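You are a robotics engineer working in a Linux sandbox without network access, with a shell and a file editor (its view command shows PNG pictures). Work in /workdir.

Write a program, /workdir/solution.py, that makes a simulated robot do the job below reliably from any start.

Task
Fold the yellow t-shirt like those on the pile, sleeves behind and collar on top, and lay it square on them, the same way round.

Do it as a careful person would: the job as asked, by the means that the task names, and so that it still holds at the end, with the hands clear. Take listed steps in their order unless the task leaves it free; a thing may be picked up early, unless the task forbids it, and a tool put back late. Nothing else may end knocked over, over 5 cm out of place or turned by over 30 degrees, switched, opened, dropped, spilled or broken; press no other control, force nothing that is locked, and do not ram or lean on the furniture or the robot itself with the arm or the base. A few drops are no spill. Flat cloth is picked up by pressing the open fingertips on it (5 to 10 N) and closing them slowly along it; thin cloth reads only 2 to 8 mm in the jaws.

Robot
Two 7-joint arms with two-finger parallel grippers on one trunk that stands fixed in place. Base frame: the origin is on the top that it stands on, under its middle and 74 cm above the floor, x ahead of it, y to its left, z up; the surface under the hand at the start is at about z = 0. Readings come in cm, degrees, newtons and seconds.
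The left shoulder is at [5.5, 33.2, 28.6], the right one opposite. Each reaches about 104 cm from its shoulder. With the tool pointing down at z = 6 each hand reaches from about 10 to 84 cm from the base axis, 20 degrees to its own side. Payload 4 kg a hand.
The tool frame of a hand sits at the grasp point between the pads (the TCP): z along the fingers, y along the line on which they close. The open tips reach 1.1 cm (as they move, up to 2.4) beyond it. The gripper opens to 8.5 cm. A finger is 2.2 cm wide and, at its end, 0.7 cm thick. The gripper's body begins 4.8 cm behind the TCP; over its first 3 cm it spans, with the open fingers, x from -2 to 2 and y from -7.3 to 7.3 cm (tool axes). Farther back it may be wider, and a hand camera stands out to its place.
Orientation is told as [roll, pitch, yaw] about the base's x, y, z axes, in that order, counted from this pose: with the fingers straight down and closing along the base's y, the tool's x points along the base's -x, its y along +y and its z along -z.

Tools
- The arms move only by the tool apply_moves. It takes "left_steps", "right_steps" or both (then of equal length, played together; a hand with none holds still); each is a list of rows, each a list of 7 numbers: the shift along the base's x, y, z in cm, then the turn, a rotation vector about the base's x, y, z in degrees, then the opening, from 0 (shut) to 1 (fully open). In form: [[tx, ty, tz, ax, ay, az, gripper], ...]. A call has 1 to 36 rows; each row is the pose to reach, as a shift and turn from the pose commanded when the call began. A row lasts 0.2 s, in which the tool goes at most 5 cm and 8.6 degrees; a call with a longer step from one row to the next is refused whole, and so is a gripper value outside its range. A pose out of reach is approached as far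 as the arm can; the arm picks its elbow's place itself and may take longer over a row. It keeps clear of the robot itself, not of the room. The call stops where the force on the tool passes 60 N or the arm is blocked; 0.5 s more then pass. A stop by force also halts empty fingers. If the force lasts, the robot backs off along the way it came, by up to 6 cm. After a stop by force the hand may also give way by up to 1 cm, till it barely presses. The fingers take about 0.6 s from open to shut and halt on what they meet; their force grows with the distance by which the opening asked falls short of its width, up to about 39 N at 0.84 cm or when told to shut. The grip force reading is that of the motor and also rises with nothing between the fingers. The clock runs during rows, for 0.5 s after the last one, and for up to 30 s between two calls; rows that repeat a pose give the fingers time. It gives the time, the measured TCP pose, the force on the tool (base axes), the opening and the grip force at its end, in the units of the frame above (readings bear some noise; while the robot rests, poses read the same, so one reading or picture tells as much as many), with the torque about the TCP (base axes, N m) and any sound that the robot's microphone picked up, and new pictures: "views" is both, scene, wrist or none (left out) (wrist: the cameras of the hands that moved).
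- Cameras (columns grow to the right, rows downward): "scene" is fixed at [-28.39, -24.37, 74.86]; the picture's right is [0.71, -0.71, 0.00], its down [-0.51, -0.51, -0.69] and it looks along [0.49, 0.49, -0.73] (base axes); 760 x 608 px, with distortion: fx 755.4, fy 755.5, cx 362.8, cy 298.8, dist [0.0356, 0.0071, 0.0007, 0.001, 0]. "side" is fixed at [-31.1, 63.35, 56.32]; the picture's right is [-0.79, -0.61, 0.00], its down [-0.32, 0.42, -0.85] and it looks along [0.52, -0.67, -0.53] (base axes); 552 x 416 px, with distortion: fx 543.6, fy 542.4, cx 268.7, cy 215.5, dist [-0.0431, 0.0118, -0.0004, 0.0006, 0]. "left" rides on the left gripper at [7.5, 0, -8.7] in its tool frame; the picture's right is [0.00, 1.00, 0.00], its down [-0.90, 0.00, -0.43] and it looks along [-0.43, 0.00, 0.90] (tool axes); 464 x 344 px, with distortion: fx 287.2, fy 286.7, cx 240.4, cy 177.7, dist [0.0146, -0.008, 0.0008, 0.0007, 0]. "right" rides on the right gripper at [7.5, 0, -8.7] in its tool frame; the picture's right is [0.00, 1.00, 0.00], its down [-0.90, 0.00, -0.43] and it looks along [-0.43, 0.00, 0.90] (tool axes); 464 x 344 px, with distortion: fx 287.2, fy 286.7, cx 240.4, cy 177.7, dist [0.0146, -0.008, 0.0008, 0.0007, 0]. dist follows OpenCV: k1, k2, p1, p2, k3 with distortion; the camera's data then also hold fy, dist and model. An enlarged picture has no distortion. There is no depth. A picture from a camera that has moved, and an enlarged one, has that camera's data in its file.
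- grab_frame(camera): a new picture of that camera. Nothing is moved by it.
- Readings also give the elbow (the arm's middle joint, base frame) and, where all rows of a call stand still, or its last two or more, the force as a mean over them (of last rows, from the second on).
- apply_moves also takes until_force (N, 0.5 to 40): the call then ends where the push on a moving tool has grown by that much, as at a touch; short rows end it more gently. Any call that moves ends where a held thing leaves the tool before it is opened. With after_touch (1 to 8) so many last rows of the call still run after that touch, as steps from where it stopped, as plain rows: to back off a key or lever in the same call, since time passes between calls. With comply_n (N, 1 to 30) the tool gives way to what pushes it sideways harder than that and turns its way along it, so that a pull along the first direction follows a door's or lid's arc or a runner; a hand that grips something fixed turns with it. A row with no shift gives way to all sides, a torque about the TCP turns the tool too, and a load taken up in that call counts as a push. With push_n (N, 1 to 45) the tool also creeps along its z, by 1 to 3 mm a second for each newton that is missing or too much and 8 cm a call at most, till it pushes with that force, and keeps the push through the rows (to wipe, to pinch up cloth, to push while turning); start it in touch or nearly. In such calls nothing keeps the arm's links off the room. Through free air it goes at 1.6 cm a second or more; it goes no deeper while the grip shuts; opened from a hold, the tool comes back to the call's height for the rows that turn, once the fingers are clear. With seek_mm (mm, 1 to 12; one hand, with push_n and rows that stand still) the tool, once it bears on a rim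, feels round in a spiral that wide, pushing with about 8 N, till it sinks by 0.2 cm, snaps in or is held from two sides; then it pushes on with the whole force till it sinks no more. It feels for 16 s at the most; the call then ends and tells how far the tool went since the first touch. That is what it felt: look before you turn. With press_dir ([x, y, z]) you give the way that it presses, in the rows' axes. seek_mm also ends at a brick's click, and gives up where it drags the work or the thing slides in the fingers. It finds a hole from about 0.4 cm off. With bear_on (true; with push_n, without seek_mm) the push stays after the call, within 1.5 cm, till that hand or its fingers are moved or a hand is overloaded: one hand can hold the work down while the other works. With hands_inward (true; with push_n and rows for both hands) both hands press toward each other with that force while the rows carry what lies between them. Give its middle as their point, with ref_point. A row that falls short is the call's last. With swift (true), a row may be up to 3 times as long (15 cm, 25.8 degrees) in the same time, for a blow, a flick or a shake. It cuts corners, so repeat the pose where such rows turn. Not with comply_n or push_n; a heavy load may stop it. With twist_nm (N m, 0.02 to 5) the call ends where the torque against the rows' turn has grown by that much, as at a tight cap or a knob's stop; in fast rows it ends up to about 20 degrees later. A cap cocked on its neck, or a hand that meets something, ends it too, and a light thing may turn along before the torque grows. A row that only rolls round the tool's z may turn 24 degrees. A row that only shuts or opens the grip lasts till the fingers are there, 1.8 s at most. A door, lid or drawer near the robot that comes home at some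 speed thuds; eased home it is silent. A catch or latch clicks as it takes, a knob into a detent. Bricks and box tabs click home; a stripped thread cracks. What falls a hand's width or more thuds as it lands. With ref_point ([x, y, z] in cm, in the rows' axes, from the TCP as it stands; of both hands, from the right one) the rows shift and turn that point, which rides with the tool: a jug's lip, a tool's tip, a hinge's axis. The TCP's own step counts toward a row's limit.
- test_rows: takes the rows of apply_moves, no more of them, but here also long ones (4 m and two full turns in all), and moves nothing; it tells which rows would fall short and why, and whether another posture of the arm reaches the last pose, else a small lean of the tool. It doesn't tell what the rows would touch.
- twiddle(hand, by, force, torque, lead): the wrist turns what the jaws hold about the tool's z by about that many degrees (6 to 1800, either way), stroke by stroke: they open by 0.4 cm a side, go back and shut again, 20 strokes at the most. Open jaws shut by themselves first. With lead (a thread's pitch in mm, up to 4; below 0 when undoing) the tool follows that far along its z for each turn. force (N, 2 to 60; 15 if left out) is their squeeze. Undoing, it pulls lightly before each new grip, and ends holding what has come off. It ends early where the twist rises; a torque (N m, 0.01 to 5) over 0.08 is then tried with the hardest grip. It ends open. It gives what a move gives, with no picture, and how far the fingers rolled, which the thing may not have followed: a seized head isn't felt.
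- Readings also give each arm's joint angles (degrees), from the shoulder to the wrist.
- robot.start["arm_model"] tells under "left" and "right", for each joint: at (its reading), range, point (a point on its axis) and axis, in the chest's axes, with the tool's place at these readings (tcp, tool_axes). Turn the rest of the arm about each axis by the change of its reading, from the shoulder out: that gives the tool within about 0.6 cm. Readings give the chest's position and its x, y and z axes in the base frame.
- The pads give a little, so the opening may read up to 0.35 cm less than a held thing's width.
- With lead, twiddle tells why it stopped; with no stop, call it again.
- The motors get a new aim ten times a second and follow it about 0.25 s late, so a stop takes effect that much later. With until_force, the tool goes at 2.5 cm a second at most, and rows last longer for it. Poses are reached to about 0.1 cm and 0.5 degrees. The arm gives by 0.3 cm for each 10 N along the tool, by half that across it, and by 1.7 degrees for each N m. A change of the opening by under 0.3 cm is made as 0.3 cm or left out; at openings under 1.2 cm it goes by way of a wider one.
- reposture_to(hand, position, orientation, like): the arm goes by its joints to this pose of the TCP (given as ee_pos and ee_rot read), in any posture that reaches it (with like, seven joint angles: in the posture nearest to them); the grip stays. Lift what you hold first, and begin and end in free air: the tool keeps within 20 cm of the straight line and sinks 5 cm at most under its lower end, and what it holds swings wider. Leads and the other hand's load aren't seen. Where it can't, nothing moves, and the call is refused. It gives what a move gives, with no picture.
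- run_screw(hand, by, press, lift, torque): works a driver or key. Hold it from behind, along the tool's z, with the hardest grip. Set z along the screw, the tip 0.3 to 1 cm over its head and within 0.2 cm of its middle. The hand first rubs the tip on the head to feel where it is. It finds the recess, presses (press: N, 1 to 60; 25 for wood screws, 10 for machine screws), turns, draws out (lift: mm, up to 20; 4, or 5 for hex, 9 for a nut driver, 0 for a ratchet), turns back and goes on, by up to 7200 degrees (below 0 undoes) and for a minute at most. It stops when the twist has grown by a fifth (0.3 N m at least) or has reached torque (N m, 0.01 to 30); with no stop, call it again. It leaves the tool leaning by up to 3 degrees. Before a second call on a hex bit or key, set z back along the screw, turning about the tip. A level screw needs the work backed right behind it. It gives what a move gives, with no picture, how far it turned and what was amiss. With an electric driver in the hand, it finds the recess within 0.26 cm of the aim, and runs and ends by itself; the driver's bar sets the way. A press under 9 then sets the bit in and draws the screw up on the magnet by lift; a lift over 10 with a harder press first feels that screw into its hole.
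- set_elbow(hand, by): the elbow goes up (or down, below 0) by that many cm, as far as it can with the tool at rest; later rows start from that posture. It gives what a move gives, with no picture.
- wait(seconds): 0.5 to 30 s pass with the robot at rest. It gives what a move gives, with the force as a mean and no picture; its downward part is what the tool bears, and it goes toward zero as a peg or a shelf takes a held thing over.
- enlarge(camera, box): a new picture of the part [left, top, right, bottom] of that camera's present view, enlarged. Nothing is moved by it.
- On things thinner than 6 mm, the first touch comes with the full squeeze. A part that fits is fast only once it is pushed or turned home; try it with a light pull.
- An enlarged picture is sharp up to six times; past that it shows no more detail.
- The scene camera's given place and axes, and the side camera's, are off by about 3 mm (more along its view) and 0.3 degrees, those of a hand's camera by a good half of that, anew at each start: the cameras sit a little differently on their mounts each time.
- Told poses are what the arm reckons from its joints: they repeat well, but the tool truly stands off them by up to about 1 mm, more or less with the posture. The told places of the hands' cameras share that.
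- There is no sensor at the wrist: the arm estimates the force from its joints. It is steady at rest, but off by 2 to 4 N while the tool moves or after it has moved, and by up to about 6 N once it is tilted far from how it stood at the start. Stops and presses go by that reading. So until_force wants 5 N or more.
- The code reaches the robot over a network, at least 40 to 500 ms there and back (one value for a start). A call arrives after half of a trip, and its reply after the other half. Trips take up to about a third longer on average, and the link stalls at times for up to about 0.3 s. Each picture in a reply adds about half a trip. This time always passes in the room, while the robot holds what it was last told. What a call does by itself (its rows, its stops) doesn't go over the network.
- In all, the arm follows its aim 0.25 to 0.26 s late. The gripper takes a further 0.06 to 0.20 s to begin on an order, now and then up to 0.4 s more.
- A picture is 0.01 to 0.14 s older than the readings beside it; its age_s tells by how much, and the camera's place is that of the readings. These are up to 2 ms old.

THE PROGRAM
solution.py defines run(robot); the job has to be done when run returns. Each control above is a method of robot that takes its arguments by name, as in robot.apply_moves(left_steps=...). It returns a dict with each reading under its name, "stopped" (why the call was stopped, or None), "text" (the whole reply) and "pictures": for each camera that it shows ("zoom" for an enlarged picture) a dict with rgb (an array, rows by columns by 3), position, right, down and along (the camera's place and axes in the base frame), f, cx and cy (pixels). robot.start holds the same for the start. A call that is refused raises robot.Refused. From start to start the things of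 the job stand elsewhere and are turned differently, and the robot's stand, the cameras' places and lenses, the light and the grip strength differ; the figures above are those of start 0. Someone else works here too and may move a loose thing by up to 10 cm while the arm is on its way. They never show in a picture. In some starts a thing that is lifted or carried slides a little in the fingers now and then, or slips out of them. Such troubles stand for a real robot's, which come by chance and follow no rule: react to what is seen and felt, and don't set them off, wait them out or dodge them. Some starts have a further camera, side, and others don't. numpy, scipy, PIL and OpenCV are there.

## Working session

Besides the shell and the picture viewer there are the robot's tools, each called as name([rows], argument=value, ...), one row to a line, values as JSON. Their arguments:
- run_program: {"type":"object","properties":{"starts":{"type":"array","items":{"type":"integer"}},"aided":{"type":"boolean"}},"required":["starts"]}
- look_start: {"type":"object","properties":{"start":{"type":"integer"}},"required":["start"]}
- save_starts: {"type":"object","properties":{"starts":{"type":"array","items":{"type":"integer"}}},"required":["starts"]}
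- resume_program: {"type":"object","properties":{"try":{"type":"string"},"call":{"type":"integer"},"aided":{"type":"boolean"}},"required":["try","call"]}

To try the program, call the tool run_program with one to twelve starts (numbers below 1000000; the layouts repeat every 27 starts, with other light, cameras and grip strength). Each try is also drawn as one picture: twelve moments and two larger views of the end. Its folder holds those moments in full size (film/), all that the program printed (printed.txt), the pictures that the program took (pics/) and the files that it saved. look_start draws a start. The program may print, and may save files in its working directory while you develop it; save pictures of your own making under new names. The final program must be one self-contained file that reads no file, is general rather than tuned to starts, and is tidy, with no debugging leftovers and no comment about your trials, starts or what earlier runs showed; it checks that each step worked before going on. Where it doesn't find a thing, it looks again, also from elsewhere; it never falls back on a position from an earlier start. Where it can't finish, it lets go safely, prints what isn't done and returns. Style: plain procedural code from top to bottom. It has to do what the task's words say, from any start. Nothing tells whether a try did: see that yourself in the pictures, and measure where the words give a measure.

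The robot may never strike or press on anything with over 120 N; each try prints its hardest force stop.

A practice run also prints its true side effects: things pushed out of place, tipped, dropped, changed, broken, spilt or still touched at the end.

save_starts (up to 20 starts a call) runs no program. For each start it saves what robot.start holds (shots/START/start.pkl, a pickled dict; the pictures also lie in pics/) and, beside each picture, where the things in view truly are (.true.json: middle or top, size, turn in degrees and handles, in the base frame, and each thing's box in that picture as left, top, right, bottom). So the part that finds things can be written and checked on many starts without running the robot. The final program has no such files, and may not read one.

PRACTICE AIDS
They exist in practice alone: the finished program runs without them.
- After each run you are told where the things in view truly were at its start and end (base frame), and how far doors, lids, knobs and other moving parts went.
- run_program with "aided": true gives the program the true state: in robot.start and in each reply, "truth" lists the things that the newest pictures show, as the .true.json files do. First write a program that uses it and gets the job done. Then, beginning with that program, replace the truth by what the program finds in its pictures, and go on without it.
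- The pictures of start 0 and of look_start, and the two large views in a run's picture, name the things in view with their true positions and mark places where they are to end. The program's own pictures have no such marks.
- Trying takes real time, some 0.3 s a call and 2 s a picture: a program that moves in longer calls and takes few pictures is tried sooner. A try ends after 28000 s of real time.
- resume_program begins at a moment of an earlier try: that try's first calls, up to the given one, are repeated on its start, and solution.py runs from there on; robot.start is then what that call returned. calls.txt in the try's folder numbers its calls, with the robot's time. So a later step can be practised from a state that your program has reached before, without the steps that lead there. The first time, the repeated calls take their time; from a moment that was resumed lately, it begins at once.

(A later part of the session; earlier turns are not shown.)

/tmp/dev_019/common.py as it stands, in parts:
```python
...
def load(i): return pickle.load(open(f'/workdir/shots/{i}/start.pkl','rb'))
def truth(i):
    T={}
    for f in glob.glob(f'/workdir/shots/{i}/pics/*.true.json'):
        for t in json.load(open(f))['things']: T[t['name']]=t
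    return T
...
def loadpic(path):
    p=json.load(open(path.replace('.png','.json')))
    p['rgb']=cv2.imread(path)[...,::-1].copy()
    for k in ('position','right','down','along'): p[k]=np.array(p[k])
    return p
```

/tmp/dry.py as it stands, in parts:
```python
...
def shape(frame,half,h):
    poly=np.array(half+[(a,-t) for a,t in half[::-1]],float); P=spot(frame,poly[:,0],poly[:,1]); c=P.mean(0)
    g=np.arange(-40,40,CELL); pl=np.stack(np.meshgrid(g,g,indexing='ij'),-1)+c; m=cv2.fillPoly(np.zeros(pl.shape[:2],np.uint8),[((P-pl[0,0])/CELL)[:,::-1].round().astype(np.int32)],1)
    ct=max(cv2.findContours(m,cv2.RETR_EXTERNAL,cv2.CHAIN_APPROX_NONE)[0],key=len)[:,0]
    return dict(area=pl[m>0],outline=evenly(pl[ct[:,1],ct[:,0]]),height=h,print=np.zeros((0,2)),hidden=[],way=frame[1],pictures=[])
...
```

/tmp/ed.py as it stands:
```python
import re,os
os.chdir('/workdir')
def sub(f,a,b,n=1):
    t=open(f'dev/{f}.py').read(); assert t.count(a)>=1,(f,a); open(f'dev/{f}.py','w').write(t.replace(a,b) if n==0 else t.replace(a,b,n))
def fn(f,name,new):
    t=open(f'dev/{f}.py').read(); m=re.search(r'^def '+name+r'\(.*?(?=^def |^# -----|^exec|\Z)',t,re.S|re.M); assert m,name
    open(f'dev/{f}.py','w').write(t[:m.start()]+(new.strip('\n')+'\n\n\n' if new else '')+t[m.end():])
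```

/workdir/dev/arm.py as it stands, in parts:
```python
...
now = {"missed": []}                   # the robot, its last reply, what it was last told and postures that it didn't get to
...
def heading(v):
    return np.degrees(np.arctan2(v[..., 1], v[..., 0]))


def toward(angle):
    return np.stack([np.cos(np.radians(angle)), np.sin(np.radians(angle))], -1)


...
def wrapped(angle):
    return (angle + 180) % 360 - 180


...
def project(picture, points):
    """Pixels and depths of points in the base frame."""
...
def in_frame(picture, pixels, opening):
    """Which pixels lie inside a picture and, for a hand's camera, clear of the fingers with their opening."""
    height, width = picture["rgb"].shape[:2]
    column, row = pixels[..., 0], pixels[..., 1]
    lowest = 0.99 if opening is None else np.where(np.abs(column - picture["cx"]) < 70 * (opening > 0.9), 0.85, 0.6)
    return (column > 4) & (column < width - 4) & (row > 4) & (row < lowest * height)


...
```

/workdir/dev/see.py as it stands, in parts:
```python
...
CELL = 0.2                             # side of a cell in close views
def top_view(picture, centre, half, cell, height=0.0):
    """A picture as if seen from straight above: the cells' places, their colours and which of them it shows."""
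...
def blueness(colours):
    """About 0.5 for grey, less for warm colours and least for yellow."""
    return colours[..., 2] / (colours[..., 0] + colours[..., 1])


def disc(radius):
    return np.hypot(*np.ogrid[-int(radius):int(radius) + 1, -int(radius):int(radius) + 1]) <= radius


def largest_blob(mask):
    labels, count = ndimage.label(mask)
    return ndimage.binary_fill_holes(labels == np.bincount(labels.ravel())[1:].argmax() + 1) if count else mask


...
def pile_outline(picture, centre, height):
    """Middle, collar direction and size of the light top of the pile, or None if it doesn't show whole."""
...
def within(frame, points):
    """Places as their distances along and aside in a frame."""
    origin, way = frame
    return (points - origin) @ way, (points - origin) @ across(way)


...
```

View /workdir/dev/v.png

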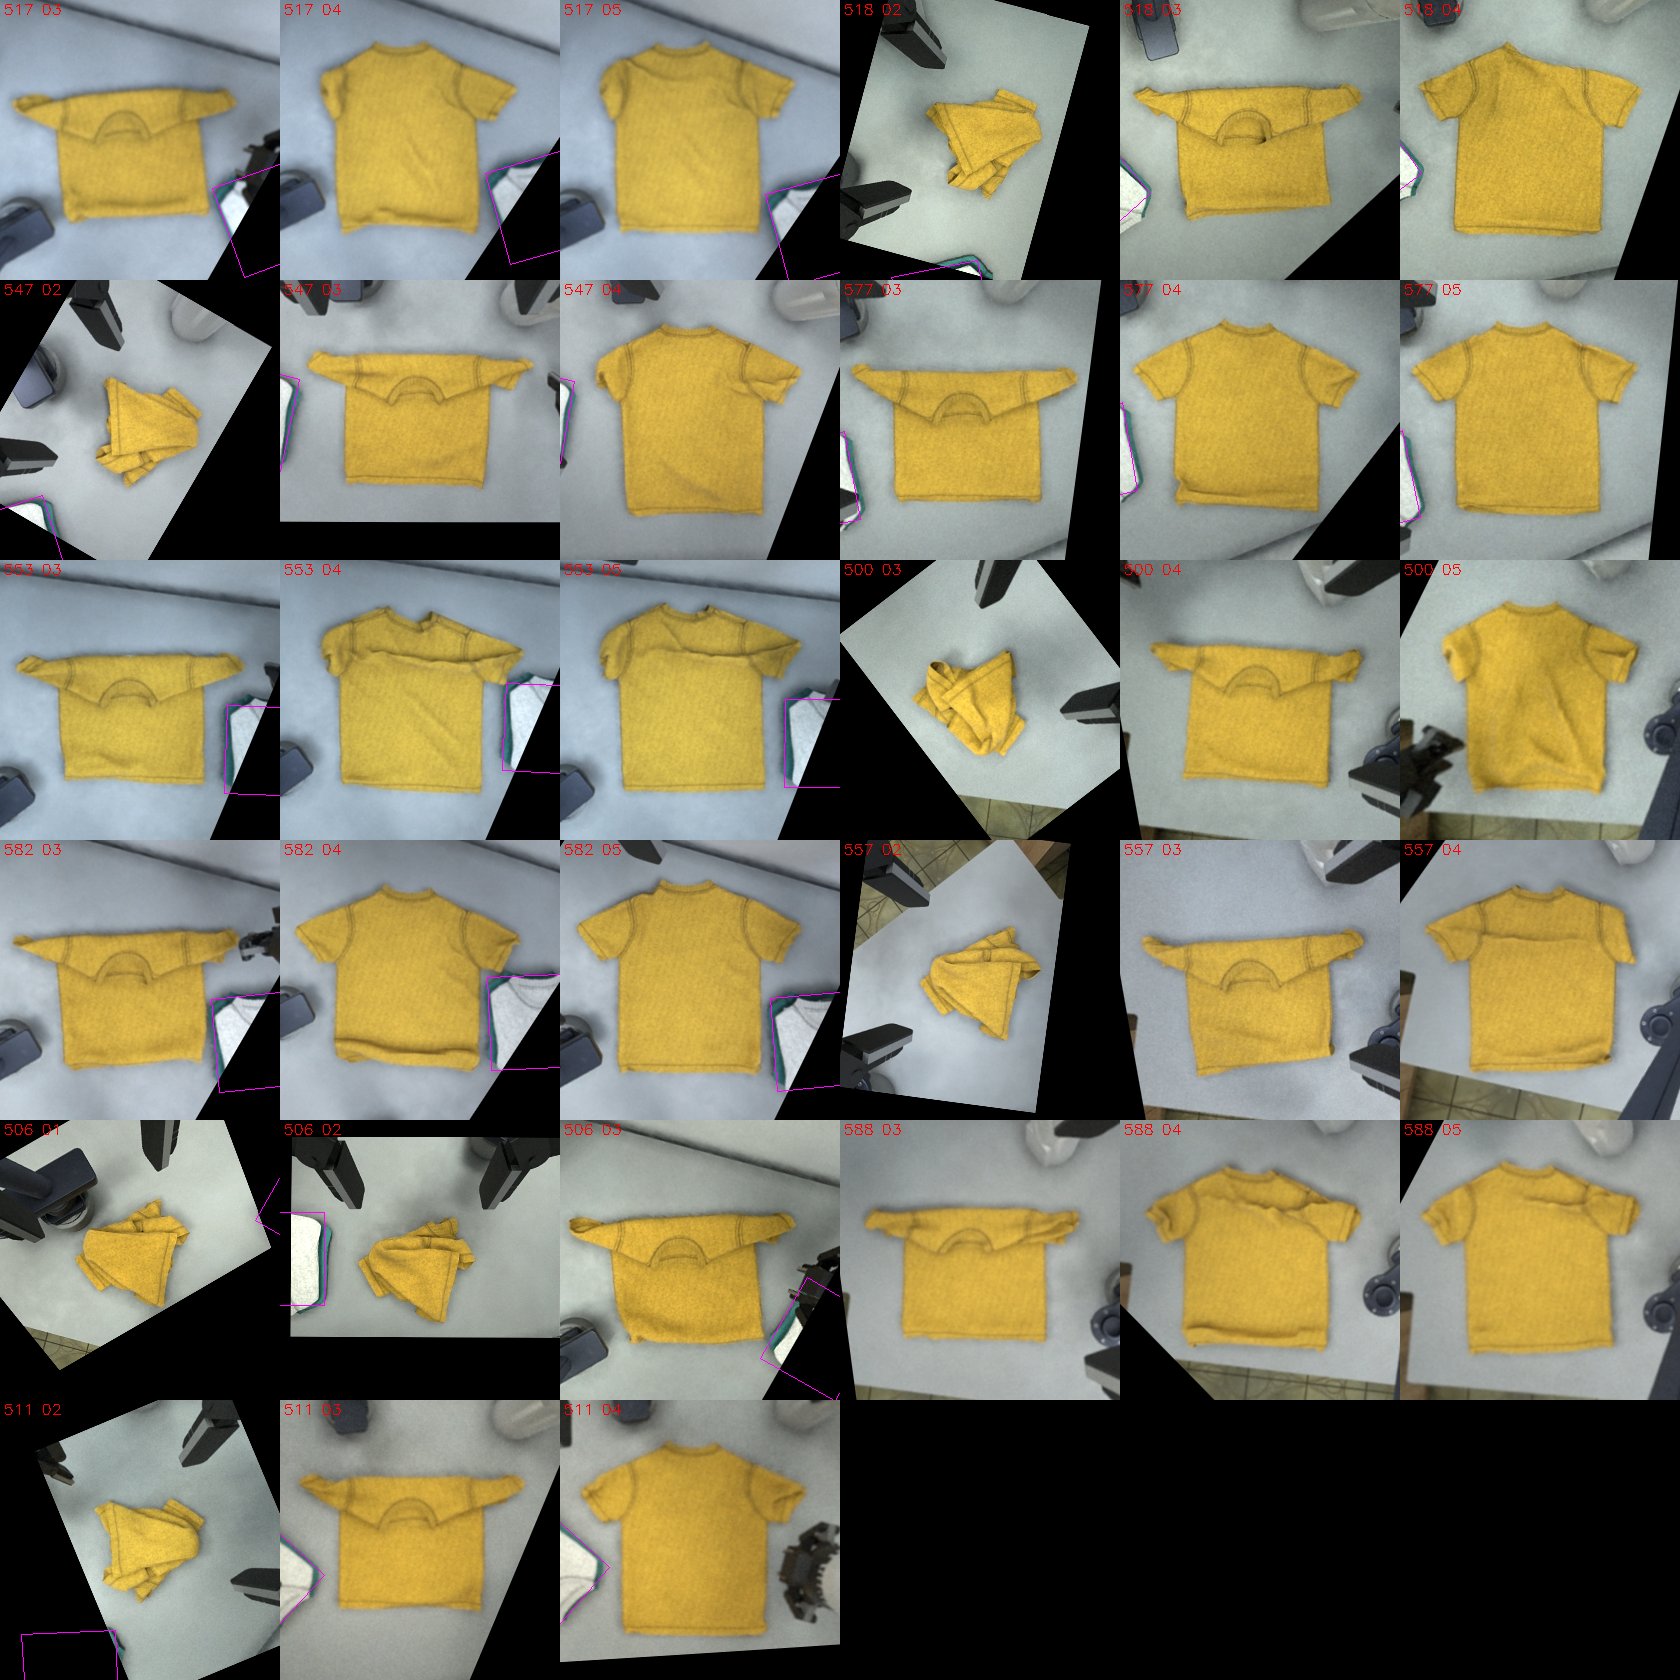

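```bash
cd /workdir; tail -c 1500 runs/021_start553/calls.txt | cut -c1-200 | head -12; cat runs/021_start529/log.txt | grep -v -E 'hop|NO WAY|^     ' | cut -c1-200; ls runs/021_start529/pics | head -40; grep -h '] plan' runs/021_start{553,557,588,547,577,582,511,500,517,518}/log.txt | cut -c1-170 | awk 'NR>0' | head -60
```

```text
y_moves
27 67.4 s reposture_to
28 74.1 s reposture_to
29 76.6 s reposture_to
30 79.7 s reposture_to
31 79.8 s test_rows
32 80.8 s apply_moves
33 82.9 s apply_moves
34 84.7 s apply_moves
35 103.7 s reposture_to
36 105.2 s apply_moves
37 105.2 s grab_frame
[0s t=1.2] move True 
[16s t=16.5] look right 12.1 
[18s t=17.6] move True 
[21s t=18.9] move True 
[21s t=18.9] no way to look left 11.4 
[21s t=18.9] no way to look left 13.9 
[21s t=18.9] no way to look left 20.7 
[21s t=18.9] no way to look left 23.3 
[21s t=18.9] no way to look left 2.5 
[21s t=18.9] no way to look left 15.6 
[21s t=18.9] no way to look left 17.9 
[29s t=26.5] look right 21.1 
[32s t=27.8] move True 
[37s t=29.3] move True 
[37s t=29.3] no way to look right 5.4 
[37s t=29.3] no way to look right 5.4 
[50s t=41.2] look right 10.3 
[53s t=42.3] move True 
[55s t=43.6] move True 
[55s t=43.6] survey 44 44.0 [58. 21.] [-19.  11.] [25.  4.] 
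[58s t=47.0] look right 0.8 
[60s t=48.4] move True 
[63s t=49.8] move True 
[95s t=82.4] look right 1.8 
[97s t=83.8] move True 
[99s t=85.0] move True 
[106s t=92.0] look right 9.9 
[107s t=93.3] move True 
[110s t=94.8] move True 
[110s t=94.8] TROUBLE the pile doesn't show 
000_left.json
000_left.png
000_right.json
000_right.png
000_scene.json
000_scene.png
000_side.json
000_side.png
005_right.json
005_right.png
010_right.json
010_right.png
017_right.json
017_right.png
022_right.json
022_right.png
035_right.json
035_right.png
043_right.json
043_right.png
[63s t=62.2] plan 0.3 {'right': ([47.0, -25.4, 6.0], [0.0, 0.0, -1.0], 0)} 
[154s t=106.5] plan 0.6 {'left': ([9.0, -14.7, 1.0], [0.0, 0.0, -1.0], 150)} 
[319s t=142.9] plan 2.7 {'left': ([25.6, 9.3, 0.1], [0.0, 0.0, -1.0], 0), 'right': ([43.4, -2.9, 0.1], [0.0, 0.0, -1.0], 0)} 
[470s t=175.5] plan 19.8 {'left': ([13.4, -5.7, 0.1], [0.0, 0.0, -1.0], 0), 'right': ([31.4, -21.2, 0.1], [-0.14, 0.1, -0.98], 0)} 
[580s t=211.7] plan 8.1 {'left': ([32.0, 13.6, 0.1], [0.0, 0.0, -1.0], 30), 'right': ([45.0, 1.1, 0.1], [-0.14, 0.11, -0.98], 0)} 
[94s t=84.3] plan 0.2 {'right': ([25.6, -3.7, 6.0], [0.0, 0.0, -1.0], 0)} 
[191s t=151.3] plan 2.3 {'left': ([-13.2, 10.6, 1.0], [0.0, 0.0, -1.0], 30)} 
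[352s t=191.1] plan 6.9 {'left': ([-30.8, 29.3, 0.1], [0.0, 0.0, -1.0], 0), 'right': ([-24.1, 7.6, 0.1], [0.05, 0.17, -0.98], 30)} 
[456s t=228.0] plan 18.8 {'left': ([-40.6, 15.2, 0.1], [0.0, 0.0, -1.0], 0), 'right': ([-20.0, 3.9, 0.1], [0.17, -0.01, -0.98], 30)} 
[79s t=81.3] plan 0.2 {'right': ([22.0, -3.9, 6.0], [0.0, 0.0, -1.0], 0)} 
[172s t=130.3] plan 2.2 {'left': ([-13.6, 12.5, 1.0], [0.17, 0.0, -0.98], 90)} 
[359s t=207.6] plan 7.0 {'left': ([-28.4, 30.3, 0.1], [0.0, 0.0, -1.0], 0), 'right': ([-27.7, 8.0, 0.1], [0.0, 0.0, -1.0], 0)} 
[508s t=269.3] plan 23.1 {'left': ([-38.1, 18.4, 0.1], [0.0, 0.0, -1.0], 0), 'right': ([-22.8, 5.8, 0.1], [0.0, 0.0, -1.0], 0)} 
[610s t=319.1] plan 16.7 {'left': ([-24.3, 38.2, 0.1], [0.17, -0.03, -0.98], 30), 'right': ([-7.5, 20.9, 0.1], [-0.26, 0.22, -0.94], 0)} 
[83s t=75.9] plan 0.1 {'left': ([28.8, -22.1, 6.0], [0.0, 0.0, -1.0], 0)} 
[154s t=114.5] plan 0.3 {'right': ([12.9, 14.0, 1.0], [0.0, 0.0, -1.0], 0)} 
[232s t=152.3] plan 5.1 {'right': ([21.4, 2.2, 0.1], [0.0, 0.0, -1.0], 0), 'left': ([22.8, 23.6, 0.1], [-0.33, -0.1, -0.94], 0)} 
[380s t=182.6] plan 18.4 {'right': ([41.5, 1.6, 0.1], [0.0, 0.0, -1.0], 0), 'left': ([42.0, 20.7, 0.1], [0.0, 0.0, -1.0], 0)} 
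[94s t=82.5] plan 0.1 {'left': ([28.6, -18.5, 6.0], [0.0, 0.0, -1.0], 0)} 
[160s t=115.9] plan 0.5 {'right': ([11.7, 15.5, 1.0], [0.0, 0.0, -1.0], 0)} 
[241s t=148.7] plan 5.9 {'right': ([20.9, 6.3, 0.1], [0.0, 0.0, -1.0], 30), 'left': ([28.3, 27.3, 0.1], [-0.17, -0.01, -0.98], 0)} 
[363s t=178.3] plan 16.1 {'right': ([38.8, -2.6, 0.1], [0.0, 0.0, -1.0], 0), 'left': ([48.4, 20.8, 0.1], [0.0, 0.0, -1.0], 0)} 
[470s t=207.9] plan 8.2 {'right': ([15.2, 12.1, 0.1], [0.07, 0.16, -0.98], 0), 'left': ([23.7, 28.0, 0.1], [-0.28, -0.2, -0.94], 150)} 
[125s t=111.4] plan 0.2 {'right': ([43.5, -24.3, 6.0], [0.0, 0.0, -1.0], 0)} 
[216s t=155.3] plan 0.7 {'left': ([4.6, -14.4, 1.0], [0.0, 0.0, -1.0], 30)} 
[397s t=189.3] plan 6.6 {'left': ([29.7, 8.9, 0.1], [0.0, 0.0, -1.0], 0), 'right': ([47.1, -4.3, 0.1], [0.0, 0.0, -1.0], 0)} 
[516s t=218.2] plan 31.0 {'left': ([9.2, -10.3, 0.1], [0.0, 0.0, -1.0], 0), 'right': ([31.1, -20.6, 0.1], [-0.15, 0.08, -0.98], 0)} 
[616s t=255.5] plan 8.2 {'left': ([25.0, 12.4, 0.1], [0.0, 0.0, -1.0], 0), 'right': ([40.3, 2.9, 0.1], [-0.15, 0.08, -0.98], 0)} 
[72s t=75.2] plan 0.3 {'left': ([30.8, -21.6, 6.0], [0.0, 0.0, -1.0], 0)} 
[159s t=121.5] plan 0.4 {'right': ([13.9, 12.4, 1.0], [0.0, 0.0, -1.0], 0)} 
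[292s t=160.9] plan 3.4 {'right': ([25.6, -1.8, 0.1], [0.0, 0.0, -1.0], 0), 'left': ([32.5, 19.1, 0.1], [-0.17, -0.01, -0.98], 0)} 
[400s t=199.5] plan 31.0 {'right': ([39.1, -5.0, 0.1], [0.0, 0.0, -1.0], 0), 'left': ([42.6, 19.5, 0.1], [0.0, 0.0, -1.0], 0)} 
[143s t=145.7] plan 0.2 {'right': ([24.2, -3.6, 6.0], [0.0, 0.0, -1.0], 0)} 
[203s t=189.3] plan 2.7 {'left': ([-11.8, 12.4, 1.0], [0.17, 0.0, -0.98], 90)} 
[346s t=222.3] plan 7.0 {'left': ([-31.0, 31.7, 0.1], [-0.02, 0.17, -0.98], 0), 'right': ([-31.1, 8.4, 0.1], [0.0, 0.0, -1.0], 0)} 
[422s t=262.7] plan 6.6 {'left': ([-32.9, 30.6, 0.1], [0.0, 0.0, -1.0], 0), 'right': ([-31.7, 8.6, 0.1], [0.0, 0.0, -1.0], 0)} 
[556s t=309.3] plan 50.7 {'left': ([-36.9, 16.6, 0.1], [0.0, 0.0, -1.0], 0), 'right': ([-24.2, 5.7, 0.1], [-0.06, 0.16, -0.98], 150)} 
[70s t=69.4] plan 0.1 {'left': ([43.2, -24.0, 6.0], [0.0, 0.0, -1.0], 0)} 
[160s t=105.1] plan 0.1 {'left': ([10.6, -12.8, 1.0], [0.0, 0.0, -1.0], 0)} 
[339s t=144.8] plan 7.1 {'left': ([23.6, 9.0, 0.1], [0.0, 0.0, -1.0], 0), 'right': ([42.0, -1.5, 0.1], [0.0, 0.0, -1.0], 0)} 
[500s t=189.2] plan 38.9 {'left': ([13.5, -5.7, 0.1], [0.0, 0.0, -1.0], 30), 'right': ([28.2, -13.6, 0.1], [-0.16, 0.08, -0.98], 0)} 
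[615s t=231.7] plan 28.4 {'left': ([20.9, 18.3, 0.1], [-0.1, 0.14, -0.98], 150), 'right': ([42.1, 7.1, 0.1], [0.41, 0.28, -0.87], 60)} 
[73s t=77.1] plan 0.1 {'left': ([29.1, -21.1, 6.0], [0.0, 0.0, -1.0], 0)} 
[169s t=128.3] plan 0.4 {'right': ([13.2, 16.3, 1.0], [0.0, 0.0, -1.0], 0)} 
[297s t=156.2] plan 3.5 {'right': ([24.8, 4.3, 0.1], [0.0, 0.0, -1.0], 0), 'left': ([35.6, 23.6, 0.1], [0.0, 0.0, -1.0], 150)} 
[426s t=189.9] plan 25.2 {'right': ([40.1, -2.1, 0.1], [0.0, 0.0, -1.0], 0), 'left': ([43.9, 22.7, 0.1], [0.0, 0.0, -1.0], 0)} 
```

```bash
cd /workdir; cat dev/mont.py; ls runs/021_start529/pics | tail -12; python - <<'E'
import cv2,glob,numpy as np
fs=sorted(glob.glob('/workdir/runs/021_start529/pics/*_right.png'))[1:]
im=[cv2.imread(f) for f in fs]
for i,f in zip(im,fs): cv2.putText(i,f[-13:],(3,14),0,0.5,(0,0,255),1)
while len(im)%3: im.append(0*im[0])
cv2.imwrite('dev/v.png',np.vstack([np.hstack(im[k:k+3]) for k in range(0,len(im),3)]))
E
cat runs/021_start529/calls.txt | tail -22; grep -v -E '^     ' runs/021_start529/log.txt | tail -32 | cut -c1-220
```

```text
import sys, cv2, numpy as np, os, glob
def pick(spec):
    if '@' in spec:
        pat,k=spec.split('@'); fs=sorted(glob.glob(pat))
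        try: return [fs[int(k)]]
        except IndexError: return []
    return sorted(glob.glob(spec))
def mont(files,out,cols=3,w=560):
    ims=[]
    for f in files:
        im=cv2.imread(f); h=int(im.shape[0]*w/im.shape[1]); im=cv2.resize(im,(w,h),interpolation=cv2.INTER_CUBIC if w>im.shape[1] else cv2.INTER_AREA)
        run=[x for x in os.path.abspath(f).split('/') if 'start' in x]
        cv2.putText(im,(run[0].split('start')[-1]+' ' if run else '')+os.path.basename(f)[:-4],(4,14),0,0.5,(0,0,255),1); ims.append(im)
    H=max(i.shape[0] for i in ims); R=(len(ims)+cols-1)//cols
    M=np.zeros((H*R,w*cols,3),np.uint8)
    for k,im in enumerate(ims): M[H*(k//cols):H*(k//cols)+im.shape[0],w*(k%cols):w*(k%cols+1)]=im
    cv2.imwrite(out,M)
if __name__=='__main__':
    if os.path.exists('/workdir/dev/v.png'): os.remove('/workdir/dev/v.png')
    mont([f for s in sys.argv[3:] for f in pick(s)],'/workdir/dev/v.png',int(sys.argv[1]),int(sys.argv[2]))
005_right.json
005_right.png
010_right.json
010_right.png
017_right.json
017_right.png
022_right.json
022_right.png
035_right.json
035_right.png
043_right.json
043_right.png
12 42.3 s apply_moves
13 42.4 s grab_frame
14 43.6 s apply_moves
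15 47.0 s reposture_to
16 48.4 s apply_moves
17 48.4 s grab_frame
18 49.8 s apply_moves
19 53.2 s reposture_to
20 56.4 s reposture_to
21 59.6 s reposture_to
22 62.8 s reposture_to
23 72.3 s reposture_to
24 82.4 s reposture_to
25 83.8 s apply_moves
26 83.8 s grab_frame
27 85.0 s apply_moves
28 87.9 s reposture_to
29 89.4 s reposture_to
30 92.0 s reposture_to
31 93.3 s apply_moves
32 93.4 s grab_frame
33 94.8 s apply_moves
[32s t=27.8] move True 
[37s t=29.3] move True 
[37s t=29.3] NO WAY {'right': ([71.0, 4.0, -11.0, 76.0, -20.0, 113.0, -30.0], [92.0, 19.0, -6.0, 47.0, -18.0, 98.0, 47.0])} 
[37s t=29.3] no way to look right 5.4 
[37s t=29.3] NO WAY {'right': ([71.0, 4.0, -11.0, 76.0, -20.0, 113.0, -30.0], [79.0, 0.0, -7.0, 79.0, -25.0, 80.0, 31.0])} 
[37s t=29.3] no way to look right 5.4 
[41s t=33.3] hop right [65, 16, 0, 66, 0, 97, -90] 
[50s t=41.2] hop right [45, 9, -9, 69, -42, 100, 52] 
[50s t=41.2] look right 10.3 
[53s t=42.3] move True 
[55s t=43.6] move True 
[55s t=43.6] survey 44 44.0 [58. 21.] [-19.  11.] [25.  4.] 
[58s t=47.0] hop right [23, -10, -8, 117, -27, 61, 70] 
[58s t=47.0] look right 0.8 
[60s t=48.4] move True 
[63s t=49.8] move True 
[66s t=53.2] hop left [-12, -21, -31, 128, -14, 69, -129] 
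[70s t=56.4] hop left [44, -9, -23, 127, -8, 60, -117] 
[74s t=59.6] hop left [99, 3, -16, 126, -3, 51, -104] 
[78s t=62.8] hop left [156, 14, -8, 124, 3, 42, -93] 
[87s t=72.3] hop left [169, 44, -16, 72, 12, 65, 82] 
[95s t=82.4] hop right [95, 43, 8, 61, 18, 100, -116] 
[95s t=82.4] look right 1.8 
[97s t=83.8] move True 
[99s t=85.0] move True 
[101s t=87.9] hop right [93, 0, 0, 86, 0, 94, -90] 
[104s t=89.4] hop right [106, -13, 0, 97, 0, 96, -89] 
[106s t=92.0] hop right [150, -16, 6, 106, 38, 102, -110] 
[106s t=92.0] look right 9.9 
[107s t=93.3] move True 
[110s t=94.8] move True 
[110s t=94.8] TROUBLE the pile doesn't show 
```

View /workdir/dev/v.png

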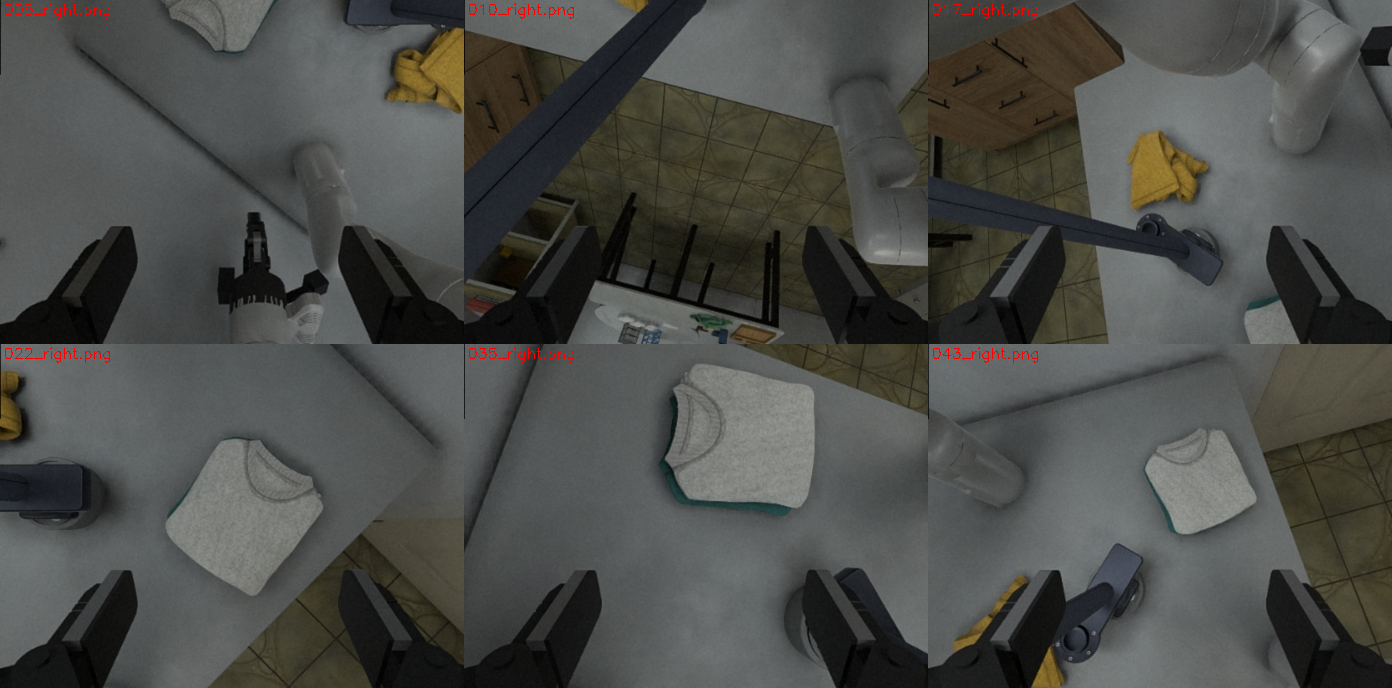

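```bash
cd /workdir; cat dev/looks.py dev/common.py | head -50; cat runs/021_start529/pics/022_right.json
```

```text
import sys,glob,re; sys.path.insert(0,'/workdir/dev')
from common import *
# ortho views of the grab_frame looks of several runs:  box res slice per_row runprefix [starts]
rows=[]
x0,x1,y0,y1=[float(v) for v in sys.argv[1].split(',')]; res=float(sys.argv[2]); sel=eval('np.s_['+sys.argv[3]+']'); per=int(sys.argv[4])
ds=sorted(glob.glob('/workdir/runs/'+sys.argv[5]+'_start*'),key=lambda d:int(re.findall(r'start(\d+)',d)[0]))
if sys.argv[6:]: ds=[d for d in ds if re.findall(r'start(\d+)',d)[0] in sys.argv[6:]]
for d in ds:
    r=[]; grabs={int(l.split()[0]) for l in open(d+'/calls.txt') if 'grab_frame' in l}
    for f in sorted(glob.glob(d+'/pics/*_left.png')+glob.glob(d+'/pics/*_right.png')):
        p=loadpic(f); k=int(f.split('/')[-1][:3])
        if p['position'][2]>33 and k and not glob.glob(f[:f.rindex('_')]+'_scene.png'):
            o=ortho(p,x0,x1,y0,y1,res,0.5); o=np.clip(o*(170/np.percentile(o.max(2),95)),0,255).astype(np.uint8); cv2.putText(o,d.split('start')[-1]+' '+f.split('/')[-1][:5],(3,14),0,0.5,(255,0,0),1); r.append(o)
    rows.append(r[sel])
n=max(len(r) for r in rows); z=0*o
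rows=[np.hstack(r+[z]*(n-len(r))) for r in rows]
while len(rows)%per: rows.append(0*rows[0])
cv2.imwrite('/workdir/dev/v.png',np.vstack([np.hstack(rows[k:k+per]) for k in range(0,len(rows),per)])[...,::-1])
import pickle, json, glob, numpy as np, cv2
def load(i): return pickle.load(open(f'/workdir/shots/{i}/start.pkl','rb'))
def truth(i):
    T={}
    for f in glob.glob(f'/workdir/shots/{i}/pics/*.true.json'):
        for t in json.load(open(f))['things']: T[t['name']]=t
    return T
def project(p, P):
    P=np.asarray(P,float); d=P-np.asarray(p['position'])
    z=d@np.asarray(p['along']); x=d@np.asarray(p['right'])/z; y=d@np.asarray(p['down'])/z
    k=p.get('dist')
    if k is not None:
        k1,k2,p1,p2,k3=k; r2=x*x+y*y; f=1+k1*r2+k2*r2*r2+k3*r2**3
        x,y=x*f+2*p1*x*y+p2*(r2+2*x*x), y*f+p1*(r2+2*y*y)+2*p2*x*y
        z=np.where(r2>2,-1,z)
    return np.stack([p['f']*x+p['cx'],p.get('fy',p['f'])*y+p['cy']],-1), z
def ortho(p,x0,x1,y0,y1,res=0.25,z=0):
    xs=np.arange(x1,x0,-res); ys=np.arange(y1,y0,-res)
    X,Y=np.meshgrid(xs,ys,indexing='ij')
    uv,d=project(p,np.stack([X,Y,np.full_like(X,z)],-1))
    uv[d<=0]=-10
    return cv2.remap(p['rgb'],uv[...,0].astype(np.float32),uv[...,1].astype(np.float32),cv2.INTER_LINEAR)
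def loadpic(path):
    p=json.load(open(path.replace('.png','.json')))
    p['rgb']=cv2.imread(path)[...,::-1].copy()
    for k in ('position','right','down','along'): p[k]=np.array(p[k])
    return p
{"position": [25.06, -4.34, 43.6], "right": [1.0, -0.0002, -0.0002], "down": [-0.0001, -1.0, -0.0059], "along": [-0.0002, 0.0059, -1.0], "f": 287.2, "cx": 240.4, "cy": 177.7, "fy": 286.7, "dist": [0.0146, -0.008, 0.0008, 0.0007, 0], "model": "radial", "age_s": 0.026}
```

```bash
cd /workdir; cat > /tmp/p1.py <<'E'
import sys,glob; sys.path.insert(0,'/workdir/dev')
from see import *; import common
o=[]
for k in ('022','035','043'):
    p=common.loadpic(f'/workdir/runs/021_start529/pics/{k}_right.png'); r,c=np.indices(p['rgb'].shape[:2]); p['clear']=in_frame(p,np.stack([c,r],-1),1).astype(np.uint8)
    now['dbg']=None; res=pile_outline(p,np.array([25.,4]),3.1); print(k,res, now['dbg'] and now['dbg'][3])
    places, colours, shown = top_view(p, np.array([25.,4]), 26, CELL, 3.1); shown &= blueness(colours) > 0.36
    level = np.log(colours.sum(-1)).astype(np.float32); seamless = cv2.morphologyEx(level, cv2.MORPH_CLOSE, disc(4).astype(np.uint8))
    near = shown & (np.linalg.norm(places - (25,4), axis=-1) < 13); th=np.percentile(seamless[near], 80) - 0.12
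    core = largest_blob(ndimage.binary_opening(shown & (seamless > th), disc(8))); print(near.sum()*.04,core.sum()*.04,np.exp(th), np.exp(np.percentile(seamless[near],[10,30,50,80,95])))
    v=np.clip(colours*1.8,0,255).astype(np.uint8); v[core^ndimage.binary_erosion(core)]=(255,0,0); v[~shown]//=2; o.append(cv2.resize(v,None,fx=2,fy=2))
cv2.imwrite('/workdir/dev/v.png',np.hstack(o)[...,::-1])
E
python /tmp/p1.py
```

```text
022 None None
530.36 264.24 343.4399 [271.2264039  282.72912628 292.32493716 387.22736677 398.37332355]
035 None None
530.36 244.4 363.68597 [254.95052522 284.23022608 314.56902801 410.05474069 422.6413926 ]
043 None None
530.36 254.8 368.96744 [290.76944011 311.89072718 341.42383985 416.00959004 432.33963998]
```

View /workdir/dev/v.png

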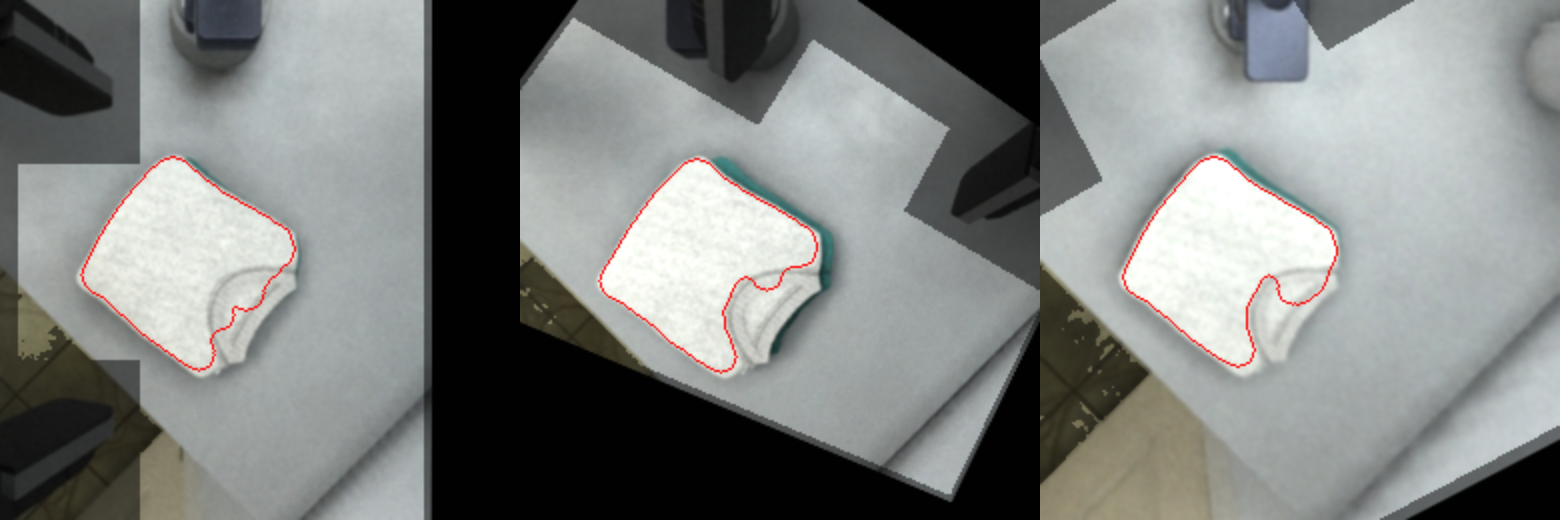

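```bash
cd /workdir; cat > /tmp/p2.py <<'E'
import sys,glob,re,pickle,os; sys.path.insert(0,'/workdir/dev')
from see import *; import common
if not os.path.exists('/tmp/pilepics.pkl'):
    S=[]
    for d in sorted(glob.glob('/workdir/runs/0[12][0-9]_start*')):
        if int(d.split('/')[-1][:3])<19: continue
        s=int(d.split('start')[-1]); w=common.truth(s%27).get('folded white t-shirt')
        if not w: continue
        c=np.array(w['centre'][:2]); n=0
        for f in sorted(glob.glob(d+'/pics/*_left.png')+glob.glob(d+'/pics/*_right.png'))[2:]:
            p=common.loadpic(f); px,dep=project(p,np.r_[c,3.])
            if int(f.split('/')[-1][:3])<60 and 28<dep<62 and np.linalg.norm(px-(240,125))<75 and p['along'][2]<-0.8 and n<3:
                r,cc=np.indices(p['rgb'].shape[:2]); p['clear']=in_frame(p,np.stack([cc,r],-1),1).astype(np.uint8); S.append((s,f.split('/')[-1],p,c,w['yaw']+90)); n+=1
    pickle.dump(S,open('/tmp/pilepics.pkl','wb'))
S=pickle.load(open('/tmp/pilepics.pkl','rb')); R=[]; o=[]
rng=np.random.default_rng(0)
for s,f,p,c,yaw in S:
    res=pile_outline(p,c+rng.uniform(-5,5,2),3.1)
    if res is None: print(s,f,None); continue
    R.append(np.r_[within((c,toward(yaw)),res['middle']),wrapped(heading(res['way'])-yaw),res['size']])
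    if np.abs(R[-1][:2]).max()>0.9 or abs(R[-1][2])>3 or abs(R[-1][3]-18.9)>1: print(s,f,R[-1].round(1))
R=np.array(R); print(len(S),len(R),R.mean(0).round(2),R.std(0).round(2))
E
export OMP_NUM_THREADS=1 OPENBLAS_NUM_THREADS=1; python /tmp/p2.py; python - <<'E'
import sys; sys.path.insert(0,'/tmp')
from ed import *
sub('see','''    shown &= blueness(colours) > 0.36
    level = np.log(colours.sum(-1)).astype(np.float32)
''','''    level = np.log(np.minimum(colours.sum(-1), 3.6 * colours[..., 2])).astype(np.float32)        # yellow counts as dark
''')
E
python /tmp/p2.py
```

```text
354 015_right.png None
435 049_right.png None
506 030_right.png [-0.5 -0.1  6.5 18.8 17.4]
518 034_left.png [-1.  -0.3 -1.3 17.5 17. ]
529 035_right.png [-0.1 -0.3  7.  19.4 18.8]
553 032_left.png [-0.9 -0.2  0.6 17.5 17.1]
34 32 [-0.26 -0.11  0.58 18.64 17.19] [0.26 0.22 1.73 0.34 0.31]
354 015_right.png None
435 049_right.png None
506 030_right.png [-0.5 -0.1  6.5 18.8 17.4]
518 034_left.png [-1.  -0.3 -1.3 17.5 17. ]
529 035_right.png [-0.1 -0.4  6.6 19.3 18.8]
553 032_left.png [-0.9 -0.2  0.6 17.5 17.1]
34 32 [-0.26 -0.11  0.57 18.64 17.19] [0.26 0.23 1.68 0.34 0.31]
```

```bash
cd /workdir; cat > /tmp/p3.py <<'E'
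import sys,glob,re,pickle,os; sys.path.insert(0,'/workdir/dev')
from see import *; import common
S=pickle.load(open('/tmp/pilepics.pkl','rb')); o=[]; rng=np.random.default_rng(0)
for s,f,p,c,yaw in S:
    g=c+rng.uniform(-5,5,2)
    if s==529 and '022' in f: g=np.array([25.,4])
    if s not in (354,435,506,518,529,553): continue
    now['dbg']=None; res=pile_outline(p,g,3.1); places, colours, shown = top_view(p, g, 26, CELL, 3.1)
    v=np.clip(colours*230/np.percentile(colours,97),0,255).astype(np.uint8); v[~shown]//=2
    if now['dbg']: b=now['dbg'][0]; v[b^ndimage.binary_erosion(b)]=(255,0,0); v[now['dbg'][1]]=(0,0,255)
    v=cv2.resize(v,None,fx=1.5,fy=1.5); cv2.putText(v,f'{s} {f[:3]} {res is not None}',(3,14),0,0.5,(255,0,0),1); o.append(v)
while len(o)%4: o.append(0*o[0])
cv2.imwrite('/workdir/dev/v.png',np.vstack([np.hstack(o[k:k+4]) for k in range(0,len(o),4)])[...,::-1])
E
python /tmp/p3.py
```

```text
(no output)
```

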